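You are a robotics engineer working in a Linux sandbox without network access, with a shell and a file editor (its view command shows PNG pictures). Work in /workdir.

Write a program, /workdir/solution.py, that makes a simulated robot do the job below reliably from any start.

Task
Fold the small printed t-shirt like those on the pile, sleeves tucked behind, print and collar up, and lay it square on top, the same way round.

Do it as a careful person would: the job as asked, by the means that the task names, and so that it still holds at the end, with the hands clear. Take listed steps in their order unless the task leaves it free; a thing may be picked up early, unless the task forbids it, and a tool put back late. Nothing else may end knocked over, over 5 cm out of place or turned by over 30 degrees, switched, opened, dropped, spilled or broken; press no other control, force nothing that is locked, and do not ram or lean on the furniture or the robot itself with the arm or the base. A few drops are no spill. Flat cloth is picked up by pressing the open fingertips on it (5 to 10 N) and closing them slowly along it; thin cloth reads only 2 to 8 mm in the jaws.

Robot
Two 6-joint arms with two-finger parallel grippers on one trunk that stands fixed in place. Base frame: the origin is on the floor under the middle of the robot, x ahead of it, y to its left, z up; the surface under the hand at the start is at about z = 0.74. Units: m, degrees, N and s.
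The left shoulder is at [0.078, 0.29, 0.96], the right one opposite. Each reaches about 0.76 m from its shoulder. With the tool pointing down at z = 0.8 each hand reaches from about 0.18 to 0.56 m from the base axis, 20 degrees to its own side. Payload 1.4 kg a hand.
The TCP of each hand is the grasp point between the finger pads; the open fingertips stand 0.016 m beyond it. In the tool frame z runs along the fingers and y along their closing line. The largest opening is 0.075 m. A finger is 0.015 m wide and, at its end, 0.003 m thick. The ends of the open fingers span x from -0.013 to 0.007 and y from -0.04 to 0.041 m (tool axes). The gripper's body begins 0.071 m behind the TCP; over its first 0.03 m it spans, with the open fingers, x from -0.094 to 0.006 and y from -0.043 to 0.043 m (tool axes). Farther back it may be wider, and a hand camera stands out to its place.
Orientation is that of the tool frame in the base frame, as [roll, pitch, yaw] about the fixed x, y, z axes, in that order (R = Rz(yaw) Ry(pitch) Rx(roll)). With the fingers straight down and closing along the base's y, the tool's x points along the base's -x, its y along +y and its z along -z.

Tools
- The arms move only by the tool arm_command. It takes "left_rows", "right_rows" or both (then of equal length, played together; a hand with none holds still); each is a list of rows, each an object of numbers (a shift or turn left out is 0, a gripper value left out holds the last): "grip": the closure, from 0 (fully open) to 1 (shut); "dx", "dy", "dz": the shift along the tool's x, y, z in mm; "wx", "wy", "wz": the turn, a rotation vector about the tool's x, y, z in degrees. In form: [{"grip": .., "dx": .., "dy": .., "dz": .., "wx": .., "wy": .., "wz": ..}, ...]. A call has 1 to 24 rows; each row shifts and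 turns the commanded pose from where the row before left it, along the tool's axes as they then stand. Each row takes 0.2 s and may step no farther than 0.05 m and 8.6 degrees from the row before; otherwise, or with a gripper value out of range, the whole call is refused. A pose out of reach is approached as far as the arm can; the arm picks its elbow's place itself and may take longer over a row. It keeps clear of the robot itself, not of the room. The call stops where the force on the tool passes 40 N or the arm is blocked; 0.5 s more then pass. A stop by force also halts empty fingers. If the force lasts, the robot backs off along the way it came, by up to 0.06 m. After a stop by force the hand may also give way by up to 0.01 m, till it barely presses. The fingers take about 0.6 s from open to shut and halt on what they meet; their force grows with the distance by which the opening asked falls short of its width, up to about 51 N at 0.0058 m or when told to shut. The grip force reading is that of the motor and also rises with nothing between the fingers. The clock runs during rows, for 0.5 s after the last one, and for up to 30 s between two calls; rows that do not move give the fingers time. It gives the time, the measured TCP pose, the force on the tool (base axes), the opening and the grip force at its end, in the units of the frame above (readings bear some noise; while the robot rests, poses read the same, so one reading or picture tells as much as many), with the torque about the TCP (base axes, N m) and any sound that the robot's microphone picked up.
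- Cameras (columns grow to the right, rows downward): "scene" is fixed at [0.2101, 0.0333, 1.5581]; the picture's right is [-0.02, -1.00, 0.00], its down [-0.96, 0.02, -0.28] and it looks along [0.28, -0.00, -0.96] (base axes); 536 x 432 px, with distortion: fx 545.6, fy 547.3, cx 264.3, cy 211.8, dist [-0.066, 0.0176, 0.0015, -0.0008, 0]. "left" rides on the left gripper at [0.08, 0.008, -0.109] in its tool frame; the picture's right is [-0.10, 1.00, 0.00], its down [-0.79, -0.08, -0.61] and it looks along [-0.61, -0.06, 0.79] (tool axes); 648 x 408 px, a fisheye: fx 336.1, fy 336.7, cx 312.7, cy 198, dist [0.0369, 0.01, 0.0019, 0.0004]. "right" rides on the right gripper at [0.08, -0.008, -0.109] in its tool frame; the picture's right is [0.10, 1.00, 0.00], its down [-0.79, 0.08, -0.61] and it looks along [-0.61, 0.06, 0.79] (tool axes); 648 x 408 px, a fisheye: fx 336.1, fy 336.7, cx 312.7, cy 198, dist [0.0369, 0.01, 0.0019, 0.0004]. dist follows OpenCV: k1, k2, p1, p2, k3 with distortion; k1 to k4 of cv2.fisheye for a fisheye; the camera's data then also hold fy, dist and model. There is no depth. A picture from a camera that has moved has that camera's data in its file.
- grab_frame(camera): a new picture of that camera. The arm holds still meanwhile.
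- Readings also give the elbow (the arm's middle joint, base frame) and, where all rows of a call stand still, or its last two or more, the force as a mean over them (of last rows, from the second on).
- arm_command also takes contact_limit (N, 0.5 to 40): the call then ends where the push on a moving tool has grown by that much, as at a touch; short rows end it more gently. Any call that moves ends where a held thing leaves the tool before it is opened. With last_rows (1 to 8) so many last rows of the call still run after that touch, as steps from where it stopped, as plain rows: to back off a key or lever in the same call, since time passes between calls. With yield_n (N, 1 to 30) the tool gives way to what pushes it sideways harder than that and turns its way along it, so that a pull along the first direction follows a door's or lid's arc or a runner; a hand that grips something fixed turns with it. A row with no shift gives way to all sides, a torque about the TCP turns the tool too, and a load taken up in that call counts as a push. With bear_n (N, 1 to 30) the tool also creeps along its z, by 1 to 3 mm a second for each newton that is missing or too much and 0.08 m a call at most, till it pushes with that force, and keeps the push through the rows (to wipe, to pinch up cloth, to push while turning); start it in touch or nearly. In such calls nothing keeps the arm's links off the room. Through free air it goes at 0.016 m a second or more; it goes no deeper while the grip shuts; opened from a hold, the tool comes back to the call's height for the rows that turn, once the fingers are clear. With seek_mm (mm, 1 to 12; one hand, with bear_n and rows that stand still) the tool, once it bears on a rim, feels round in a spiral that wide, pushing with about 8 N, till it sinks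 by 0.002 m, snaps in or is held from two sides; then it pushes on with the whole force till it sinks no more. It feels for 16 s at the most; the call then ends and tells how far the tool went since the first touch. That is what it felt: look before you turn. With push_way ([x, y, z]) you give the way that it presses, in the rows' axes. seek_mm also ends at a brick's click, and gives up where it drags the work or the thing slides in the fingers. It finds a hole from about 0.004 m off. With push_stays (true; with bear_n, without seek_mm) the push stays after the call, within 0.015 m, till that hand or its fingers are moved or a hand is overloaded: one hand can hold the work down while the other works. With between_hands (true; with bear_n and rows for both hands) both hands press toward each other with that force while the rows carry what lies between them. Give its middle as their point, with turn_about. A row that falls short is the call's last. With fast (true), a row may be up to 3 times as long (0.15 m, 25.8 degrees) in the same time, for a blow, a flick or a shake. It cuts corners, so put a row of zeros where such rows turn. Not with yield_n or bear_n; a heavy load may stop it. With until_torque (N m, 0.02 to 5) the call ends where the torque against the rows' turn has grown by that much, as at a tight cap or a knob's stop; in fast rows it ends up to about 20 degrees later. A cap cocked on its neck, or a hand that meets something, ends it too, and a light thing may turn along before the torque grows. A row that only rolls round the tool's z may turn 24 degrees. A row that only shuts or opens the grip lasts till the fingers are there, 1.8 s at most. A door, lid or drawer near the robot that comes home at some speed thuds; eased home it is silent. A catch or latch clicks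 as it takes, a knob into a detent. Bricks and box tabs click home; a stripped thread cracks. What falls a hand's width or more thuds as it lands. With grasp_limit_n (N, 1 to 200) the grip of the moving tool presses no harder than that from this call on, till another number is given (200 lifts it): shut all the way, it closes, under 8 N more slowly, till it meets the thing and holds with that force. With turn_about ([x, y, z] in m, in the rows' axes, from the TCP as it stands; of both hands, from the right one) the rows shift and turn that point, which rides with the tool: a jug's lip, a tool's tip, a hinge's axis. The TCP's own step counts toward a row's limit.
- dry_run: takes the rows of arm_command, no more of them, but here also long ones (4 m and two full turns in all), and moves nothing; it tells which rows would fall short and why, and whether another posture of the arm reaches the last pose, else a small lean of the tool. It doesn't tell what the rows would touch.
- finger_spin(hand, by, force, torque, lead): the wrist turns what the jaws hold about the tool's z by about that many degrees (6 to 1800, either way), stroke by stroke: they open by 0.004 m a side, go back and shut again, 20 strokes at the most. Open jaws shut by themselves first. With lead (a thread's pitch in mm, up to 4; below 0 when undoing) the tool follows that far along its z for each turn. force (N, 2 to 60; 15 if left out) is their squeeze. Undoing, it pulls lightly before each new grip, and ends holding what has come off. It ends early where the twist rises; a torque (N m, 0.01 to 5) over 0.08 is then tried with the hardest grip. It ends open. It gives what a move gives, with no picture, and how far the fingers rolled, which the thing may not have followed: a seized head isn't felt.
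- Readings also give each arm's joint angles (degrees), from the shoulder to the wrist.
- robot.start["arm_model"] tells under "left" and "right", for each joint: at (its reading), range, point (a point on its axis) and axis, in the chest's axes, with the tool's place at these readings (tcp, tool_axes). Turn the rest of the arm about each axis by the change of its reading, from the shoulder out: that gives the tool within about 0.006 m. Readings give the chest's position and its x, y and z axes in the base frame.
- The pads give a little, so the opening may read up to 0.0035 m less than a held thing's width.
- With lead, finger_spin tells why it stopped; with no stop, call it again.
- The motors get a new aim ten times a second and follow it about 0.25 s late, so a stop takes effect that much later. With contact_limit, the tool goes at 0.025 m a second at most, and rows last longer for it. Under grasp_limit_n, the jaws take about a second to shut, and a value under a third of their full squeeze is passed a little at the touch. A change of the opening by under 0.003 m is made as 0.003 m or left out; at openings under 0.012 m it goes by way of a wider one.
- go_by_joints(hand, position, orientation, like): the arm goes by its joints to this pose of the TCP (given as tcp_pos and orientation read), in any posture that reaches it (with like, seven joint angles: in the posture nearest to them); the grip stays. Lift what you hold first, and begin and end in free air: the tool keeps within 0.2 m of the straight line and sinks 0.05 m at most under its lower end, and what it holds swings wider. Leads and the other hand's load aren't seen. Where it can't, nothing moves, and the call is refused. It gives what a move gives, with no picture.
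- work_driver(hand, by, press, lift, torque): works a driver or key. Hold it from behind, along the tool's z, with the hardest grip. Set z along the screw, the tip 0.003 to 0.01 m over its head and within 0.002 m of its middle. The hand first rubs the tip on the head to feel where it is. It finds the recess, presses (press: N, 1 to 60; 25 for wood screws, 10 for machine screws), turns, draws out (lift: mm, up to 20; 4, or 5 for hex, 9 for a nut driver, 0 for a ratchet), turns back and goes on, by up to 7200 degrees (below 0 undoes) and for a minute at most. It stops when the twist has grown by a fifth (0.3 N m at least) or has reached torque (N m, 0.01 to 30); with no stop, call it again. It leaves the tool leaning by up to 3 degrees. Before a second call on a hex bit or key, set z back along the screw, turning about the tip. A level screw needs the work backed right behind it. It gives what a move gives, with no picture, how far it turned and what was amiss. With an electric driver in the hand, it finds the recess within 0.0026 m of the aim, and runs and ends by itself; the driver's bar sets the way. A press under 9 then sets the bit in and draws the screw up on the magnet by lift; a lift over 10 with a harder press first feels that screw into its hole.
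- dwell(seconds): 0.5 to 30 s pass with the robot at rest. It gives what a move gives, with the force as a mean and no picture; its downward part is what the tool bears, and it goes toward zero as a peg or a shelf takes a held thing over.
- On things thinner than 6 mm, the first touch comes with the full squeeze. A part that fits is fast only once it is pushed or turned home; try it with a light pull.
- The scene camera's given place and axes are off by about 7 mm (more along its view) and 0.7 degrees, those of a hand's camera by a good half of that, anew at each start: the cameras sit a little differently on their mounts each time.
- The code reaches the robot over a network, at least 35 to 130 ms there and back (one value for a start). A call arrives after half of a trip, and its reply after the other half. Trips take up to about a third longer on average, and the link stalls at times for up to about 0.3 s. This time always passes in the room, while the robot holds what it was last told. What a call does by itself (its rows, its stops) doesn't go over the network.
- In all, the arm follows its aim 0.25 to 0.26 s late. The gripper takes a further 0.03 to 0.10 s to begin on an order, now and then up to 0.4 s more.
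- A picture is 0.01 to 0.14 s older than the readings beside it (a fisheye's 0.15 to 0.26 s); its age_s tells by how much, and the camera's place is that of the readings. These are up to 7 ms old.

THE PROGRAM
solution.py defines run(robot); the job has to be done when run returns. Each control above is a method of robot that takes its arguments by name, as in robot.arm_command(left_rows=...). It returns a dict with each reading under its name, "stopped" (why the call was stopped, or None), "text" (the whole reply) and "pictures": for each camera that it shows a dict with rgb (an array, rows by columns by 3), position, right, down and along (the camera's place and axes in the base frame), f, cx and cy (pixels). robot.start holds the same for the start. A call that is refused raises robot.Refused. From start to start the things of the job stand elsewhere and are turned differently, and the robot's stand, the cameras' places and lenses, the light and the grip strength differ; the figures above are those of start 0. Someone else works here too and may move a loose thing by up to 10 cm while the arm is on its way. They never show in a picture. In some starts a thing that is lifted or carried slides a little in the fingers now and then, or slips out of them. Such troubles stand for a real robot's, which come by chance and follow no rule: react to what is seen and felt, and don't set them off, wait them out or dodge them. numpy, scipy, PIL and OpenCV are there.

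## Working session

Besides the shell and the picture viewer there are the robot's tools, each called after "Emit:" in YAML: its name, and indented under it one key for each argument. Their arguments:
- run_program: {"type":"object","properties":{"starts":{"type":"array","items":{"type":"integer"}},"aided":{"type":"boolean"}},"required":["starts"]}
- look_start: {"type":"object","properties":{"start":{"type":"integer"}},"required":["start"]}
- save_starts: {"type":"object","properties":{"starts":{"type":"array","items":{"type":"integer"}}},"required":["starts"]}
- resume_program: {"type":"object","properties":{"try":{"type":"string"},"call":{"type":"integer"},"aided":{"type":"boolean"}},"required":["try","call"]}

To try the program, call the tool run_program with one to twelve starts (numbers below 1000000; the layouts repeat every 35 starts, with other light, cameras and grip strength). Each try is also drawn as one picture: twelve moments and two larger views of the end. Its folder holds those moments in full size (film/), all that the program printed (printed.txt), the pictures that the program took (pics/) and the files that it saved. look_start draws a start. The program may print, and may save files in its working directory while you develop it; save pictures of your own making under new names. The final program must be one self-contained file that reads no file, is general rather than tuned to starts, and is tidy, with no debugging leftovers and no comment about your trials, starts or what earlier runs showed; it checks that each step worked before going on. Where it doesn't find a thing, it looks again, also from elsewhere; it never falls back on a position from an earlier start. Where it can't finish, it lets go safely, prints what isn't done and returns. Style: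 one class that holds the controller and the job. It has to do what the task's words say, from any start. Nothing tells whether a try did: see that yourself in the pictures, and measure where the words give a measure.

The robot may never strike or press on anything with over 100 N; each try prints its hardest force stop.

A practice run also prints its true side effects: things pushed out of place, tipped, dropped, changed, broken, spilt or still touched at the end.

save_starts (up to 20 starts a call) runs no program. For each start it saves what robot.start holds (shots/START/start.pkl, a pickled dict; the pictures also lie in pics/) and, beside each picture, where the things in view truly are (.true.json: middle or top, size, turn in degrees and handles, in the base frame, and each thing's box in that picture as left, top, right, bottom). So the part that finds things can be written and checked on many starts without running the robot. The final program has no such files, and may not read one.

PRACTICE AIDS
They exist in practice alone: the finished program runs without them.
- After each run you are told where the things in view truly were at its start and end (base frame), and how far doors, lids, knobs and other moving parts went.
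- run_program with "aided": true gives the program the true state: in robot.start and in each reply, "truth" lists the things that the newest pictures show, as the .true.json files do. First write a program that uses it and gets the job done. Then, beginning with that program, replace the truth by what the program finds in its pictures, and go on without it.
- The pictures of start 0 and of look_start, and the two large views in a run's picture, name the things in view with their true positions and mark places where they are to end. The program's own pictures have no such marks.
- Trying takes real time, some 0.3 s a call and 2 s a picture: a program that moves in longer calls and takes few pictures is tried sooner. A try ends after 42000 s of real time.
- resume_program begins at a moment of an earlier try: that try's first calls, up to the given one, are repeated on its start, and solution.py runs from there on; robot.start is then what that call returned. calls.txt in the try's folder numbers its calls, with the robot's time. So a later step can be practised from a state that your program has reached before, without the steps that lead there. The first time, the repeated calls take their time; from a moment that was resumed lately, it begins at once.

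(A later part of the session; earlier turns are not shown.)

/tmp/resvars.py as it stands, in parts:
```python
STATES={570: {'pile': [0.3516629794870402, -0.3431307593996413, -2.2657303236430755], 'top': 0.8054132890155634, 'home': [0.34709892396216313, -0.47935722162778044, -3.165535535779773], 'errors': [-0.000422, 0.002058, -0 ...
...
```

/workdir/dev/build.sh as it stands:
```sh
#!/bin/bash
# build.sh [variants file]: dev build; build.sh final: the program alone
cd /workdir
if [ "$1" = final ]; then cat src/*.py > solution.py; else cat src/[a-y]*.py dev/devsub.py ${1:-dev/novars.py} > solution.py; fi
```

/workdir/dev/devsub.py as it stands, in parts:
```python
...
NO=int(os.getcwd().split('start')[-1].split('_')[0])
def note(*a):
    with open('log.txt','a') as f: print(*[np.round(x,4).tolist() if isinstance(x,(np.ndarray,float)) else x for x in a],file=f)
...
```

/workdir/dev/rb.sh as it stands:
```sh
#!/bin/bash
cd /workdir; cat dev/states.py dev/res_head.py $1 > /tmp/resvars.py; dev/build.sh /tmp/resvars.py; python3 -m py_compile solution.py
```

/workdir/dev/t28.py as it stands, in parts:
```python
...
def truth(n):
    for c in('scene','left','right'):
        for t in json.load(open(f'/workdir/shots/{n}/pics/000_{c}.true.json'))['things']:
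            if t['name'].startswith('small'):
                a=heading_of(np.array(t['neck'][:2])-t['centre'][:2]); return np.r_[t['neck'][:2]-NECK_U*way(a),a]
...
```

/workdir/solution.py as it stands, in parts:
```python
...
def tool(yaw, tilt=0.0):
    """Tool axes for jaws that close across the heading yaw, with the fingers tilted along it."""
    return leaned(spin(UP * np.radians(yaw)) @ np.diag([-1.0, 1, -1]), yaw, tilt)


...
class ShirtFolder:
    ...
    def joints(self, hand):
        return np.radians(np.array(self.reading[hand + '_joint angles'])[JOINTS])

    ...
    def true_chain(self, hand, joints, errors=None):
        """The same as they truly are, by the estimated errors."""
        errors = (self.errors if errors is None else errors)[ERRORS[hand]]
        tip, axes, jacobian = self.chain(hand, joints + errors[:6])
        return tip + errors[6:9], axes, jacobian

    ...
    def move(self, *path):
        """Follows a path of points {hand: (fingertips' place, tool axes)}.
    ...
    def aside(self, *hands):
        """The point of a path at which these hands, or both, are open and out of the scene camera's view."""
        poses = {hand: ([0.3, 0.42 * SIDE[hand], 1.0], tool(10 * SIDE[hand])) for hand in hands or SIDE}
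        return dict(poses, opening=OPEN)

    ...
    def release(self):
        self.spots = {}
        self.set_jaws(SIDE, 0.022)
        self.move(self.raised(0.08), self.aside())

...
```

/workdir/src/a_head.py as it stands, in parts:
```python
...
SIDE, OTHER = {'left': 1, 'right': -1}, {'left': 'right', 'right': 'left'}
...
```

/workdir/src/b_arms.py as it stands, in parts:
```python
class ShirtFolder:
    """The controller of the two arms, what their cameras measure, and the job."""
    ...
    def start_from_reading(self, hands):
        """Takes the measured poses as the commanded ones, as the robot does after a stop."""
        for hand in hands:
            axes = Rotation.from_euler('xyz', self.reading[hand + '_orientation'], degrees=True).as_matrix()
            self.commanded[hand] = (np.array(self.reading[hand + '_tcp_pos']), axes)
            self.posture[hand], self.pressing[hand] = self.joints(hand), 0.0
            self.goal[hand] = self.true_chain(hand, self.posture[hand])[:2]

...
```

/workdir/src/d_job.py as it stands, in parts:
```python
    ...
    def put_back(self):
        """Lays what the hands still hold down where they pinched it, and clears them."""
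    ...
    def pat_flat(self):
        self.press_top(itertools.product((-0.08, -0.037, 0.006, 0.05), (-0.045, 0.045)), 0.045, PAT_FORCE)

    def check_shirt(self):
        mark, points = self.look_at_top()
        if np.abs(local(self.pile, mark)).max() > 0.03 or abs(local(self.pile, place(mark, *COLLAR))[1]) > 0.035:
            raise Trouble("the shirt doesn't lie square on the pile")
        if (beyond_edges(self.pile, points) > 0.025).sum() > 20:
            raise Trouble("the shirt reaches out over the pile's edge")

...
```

View /workdir/dev/raw_sheet.png

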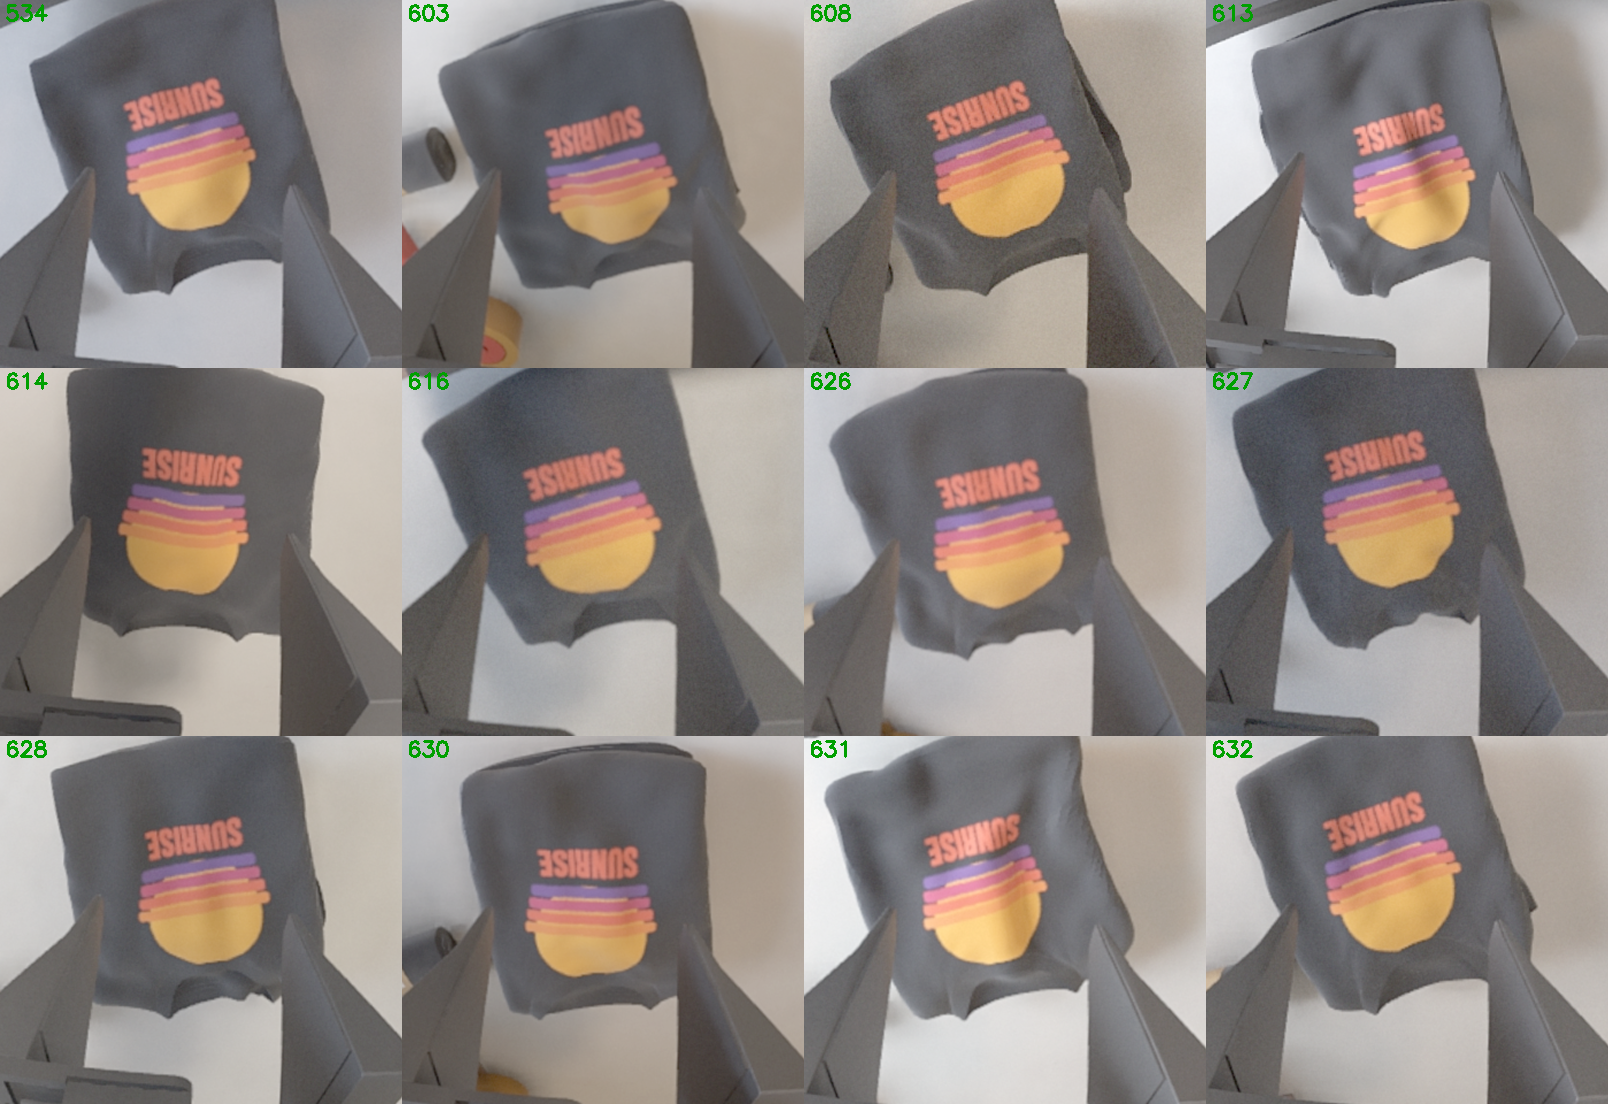

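```bash
cd /workdir && python3 dev/replay.py 43:627 | cut -c1-300; cat > dev/r4.py <<'EOF'
def restore(s):
    S=STATES[NO]; s.errors=np.array(S['errors']); s.pile=np.array(S['pile']); s.top=S['top']; s.start_from_reading(SIDE)
def JOB(s):
    note(s.goal['right'][0]); ShirtFolder.put_back(s); truth(s,'freed'); s.pat_flat(); s.check_shirt(); truth(s,'end')
EOF
dev/rb.sh dev/r4.py
```

```text
043_start627 resume at 87 next picture 111_right.json [ 0.301 -0.342  3.978] 0.8027364563994306 None [-0.344  0.013  0.062  3.981  0.009 -3.302] [['85', '146.2', 's', 'arm_command'], ['86', '147.1', 's', 'arm_command'], ['87', '152.7', 's', 'arm_command'], ['88', '155.5', 's', 'arm_command'], ['89',
```

Emit:
resume_program:
  try: "043_start627"
  call: 135
  aided: true

```text
start 627: the program ran to its end; ended at 273 s after 22 calls; force stops 0; side effects: none; picture: runs/050_start627/film.png
truly, at the start (base frame, m): small printed t-shirt middle [0.476, 0.024, 0.742], its own corners (two of the hem, then the upper outer ends) [[0.251, 0.199, 0.742], [0.239, -0.134, 0.742], [0.582, -0.233, 0.743], [0.6, 0.272, 0.743]], the middle of its top edge [0.679, 0.016, 0.742], 100% lying open; folded printed t-shirt middle [0.306, -0.345, 0.792], turned -87.0 degrees; folded printed t-shirt middle [0.312, -0.348, 0.771], turned -85.0 degrees; folded printed t-shirt middle [0.318, -0.344, 0.75], turned -88.0 degrees
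truly, at the end (base frame, m): small printed t-shirt middle [0.295, -0.342, 0.815], its own corners (two of the hem, then the upper outer ends) [[0.378, -0.314, 0.809], [0.391, -0.39, 0.81], [0.321, -0.339, 0.815], [0.363, -0.352, 0.807]], the middle of its top edge [0.41, -0.339, 0.804], 29% lying open; folded printed t-shirt middle [0.306, -0.345, 0.792], turned -87.0 degrees; folded printed t-shirt middle [0.312, -0.348, 0.771], turned -85.0 degrees; folded printed t-shirt middle [0.318, -0.344, 0.75], turned -88.0 degrees; banded t-shirt roll middle [0.422, -0.598, 0.76], turned -89.0 degrees
truly, parts that move: brown carton left bottom flap turns from 90 (shut) to 0 (open) degrees: 0 at the start, 0 to 0 on the way, 0 at the end; brown carton left wall turns from 90 (shut) to 0 (open) degrees: 2 at the start, 2 to 2 on the way, 2 at the end; brown carton front bottom flap turns from 90 (shut) to 0 (open) degrees: 0 at the start, 0 to 0 on the way, 0 at the end
freed    top 39 mid [-12, 4] 15 neck [102, 2] 2 corners [[-114, -73], [-110, 84], [85, -96], [93, 109]] hem [[72, 26], [83, -47]] pile [ 5. -3.]
end      top 34 mid [-11, 4] 13 neck [104, 1] 2 corners [[-113, -73], [-100, 91], [86, -97], [96, 109]] hem [[74, 27], [83, -49]] pile [ 5. -3.]
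```

```bash
cd /workdir && cut -c1-220 runs/050_*/log.txt
```

```text
[0.2204, -0.3013, 0.8117]
put_back   t=231.9 r=1941 n1 | 0.292 0.420 1.081 e(0 0 1) Fz-2 o21.7 | 0.219 -0.302 0.811 e(-1 0 -1) Fz6 o20.8
release    t=232.6 r=1961 n1 | 0.292 0.420 1.081 e(0 0 2) Fz-2 o21.7 | 0.219 -0.302 0.811 e(-1 0 -1) Fz5 o20.8
release    t=235.2 r=1994 n10 | 0.307 0.419 1.009 e(7 -1 9) Fz1 o74.7 | 0.297 -0.422 0.996 e(-3 -2 -4) Fz-2 o75.0
TR freed    top 39 mid [-12, 4] 15 neck [102, 2] 2 corners [[-114, -73], [-110, 84], [85, -96], [93, 109]] hem [[72, 26], [83, -47]] pile [ 5. -3.]
press_top  t=236.6 r=1998 n3 | 0.306 0.418 1.009 e(6 -2 9) Fz0 o74.7 | 0.303 -0.341 0.911 e(2 2 -6) Fz0 o47.0
press_top  t=239.4 r=2059 n11 | 0.306 0.418 1.009 e(6 -2 9) Fz0 o74.7 | 0.225 -0.396 0.868 e(1 -3 -4) Fz-0 o44.0
press_top  t=242.1 r=2120 n11 | 0.306 0.419 1.009 e(6 -1 9) Fz-0 o74.7 | 0.217 -0.300 0.869 e(-1 3 -3) Fz-0 o44.0
press_top  t=245.1 r=2156 n12 | 0.305 0.418 1.009 e(5 -2 9) Fz1 o74.7 | 0.271 -0.391 0.868 e(4 -1 -4) Fz0 o44.0
press_top  t=247.9 r=2191 n11 | 0.305 0.418 1.008 e(5 -2 8) Fz1 o74.7 | 0.260 -0.296 0.870 e(-1 4 -2) Fz-1 o44.0
press_top  t=250.9 r=2238 n12 | 0.305 0.418 1.008 e(5 -2 8) Fz1 o74.7 | 0.310 -0.387 0.866 e(0 0 -6) Fz-1 o44.0
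press_top  t=253.7 r=2288 n11 | 0.305 0.418 1.008 e(5 -2 8) Fz0 o74.7 | 0.305 -0.291 0.872 e(1 6 1) Fz-1 o44.0
press_top  t=256.5 r=2335 n11 | 0.305 0.419 1.008 e(5 -1 8) Fz-1 o74.7 | 0.354 -0.383 0.869 e(0 1 -3) Fz-1 o44.0
press_top  t=259.3 r=2383 n11 | 0.305 0.418 1.007 e(5 -2 7) Fz-1 o74.7 | 0.347 -0.287 0.868 e(0 7 -4) Fz-1 o44.0
press_top  t=260.3 r=2386 n2 | 0.305 0.418 1.007 e(5 -2 7) Fz0 o74.7 | 0.297 -0.340 0.915 e(-4 2 -2) Fz2 o44.0
look_at    t=263.7 r=2393 n14 | 0.305 0.418 1.007 e(5 -2 7) Fz-0 o74.7 | 0.293 -0.346 0.953 e(-4 1 -2) Fz-1 o75.0
look_at    t=266.6 r=2399 n11 | 0.305 0.418 1.007 e(5 -2 7) Fz0 o74.7 | 0.274 -0.339 0.954 e(-6 -2 0) Fz-0 o75.0
look_at    t=270.2 r=2407 n14 | 0.305 0.418 1.007 e(5 -2 7) Fz0 o74.7 | 0.300 -0.337 0.949 e(2 -1 -6) Fz0 o75.0
views_of   t=273.3 r=2417 n12 | 0.304 0.419 1.007 e(4 -1 7) Fz1 o74.7 | 0.293 -0.419 0.995 e(-7 1 -5) Fz-1 o75.0
>> inspect [0.0053, 0.0052, -9.8962, 0.0016, -0.0011]
TR end      top 34 mid [-11, 4] 13 neck [104, 1] 2 corners [[-113, -73], [-100, 91], [86, -97], [96, 109]] hem [[74, 27], [83, -49]] pile [ 5. -3.]
```

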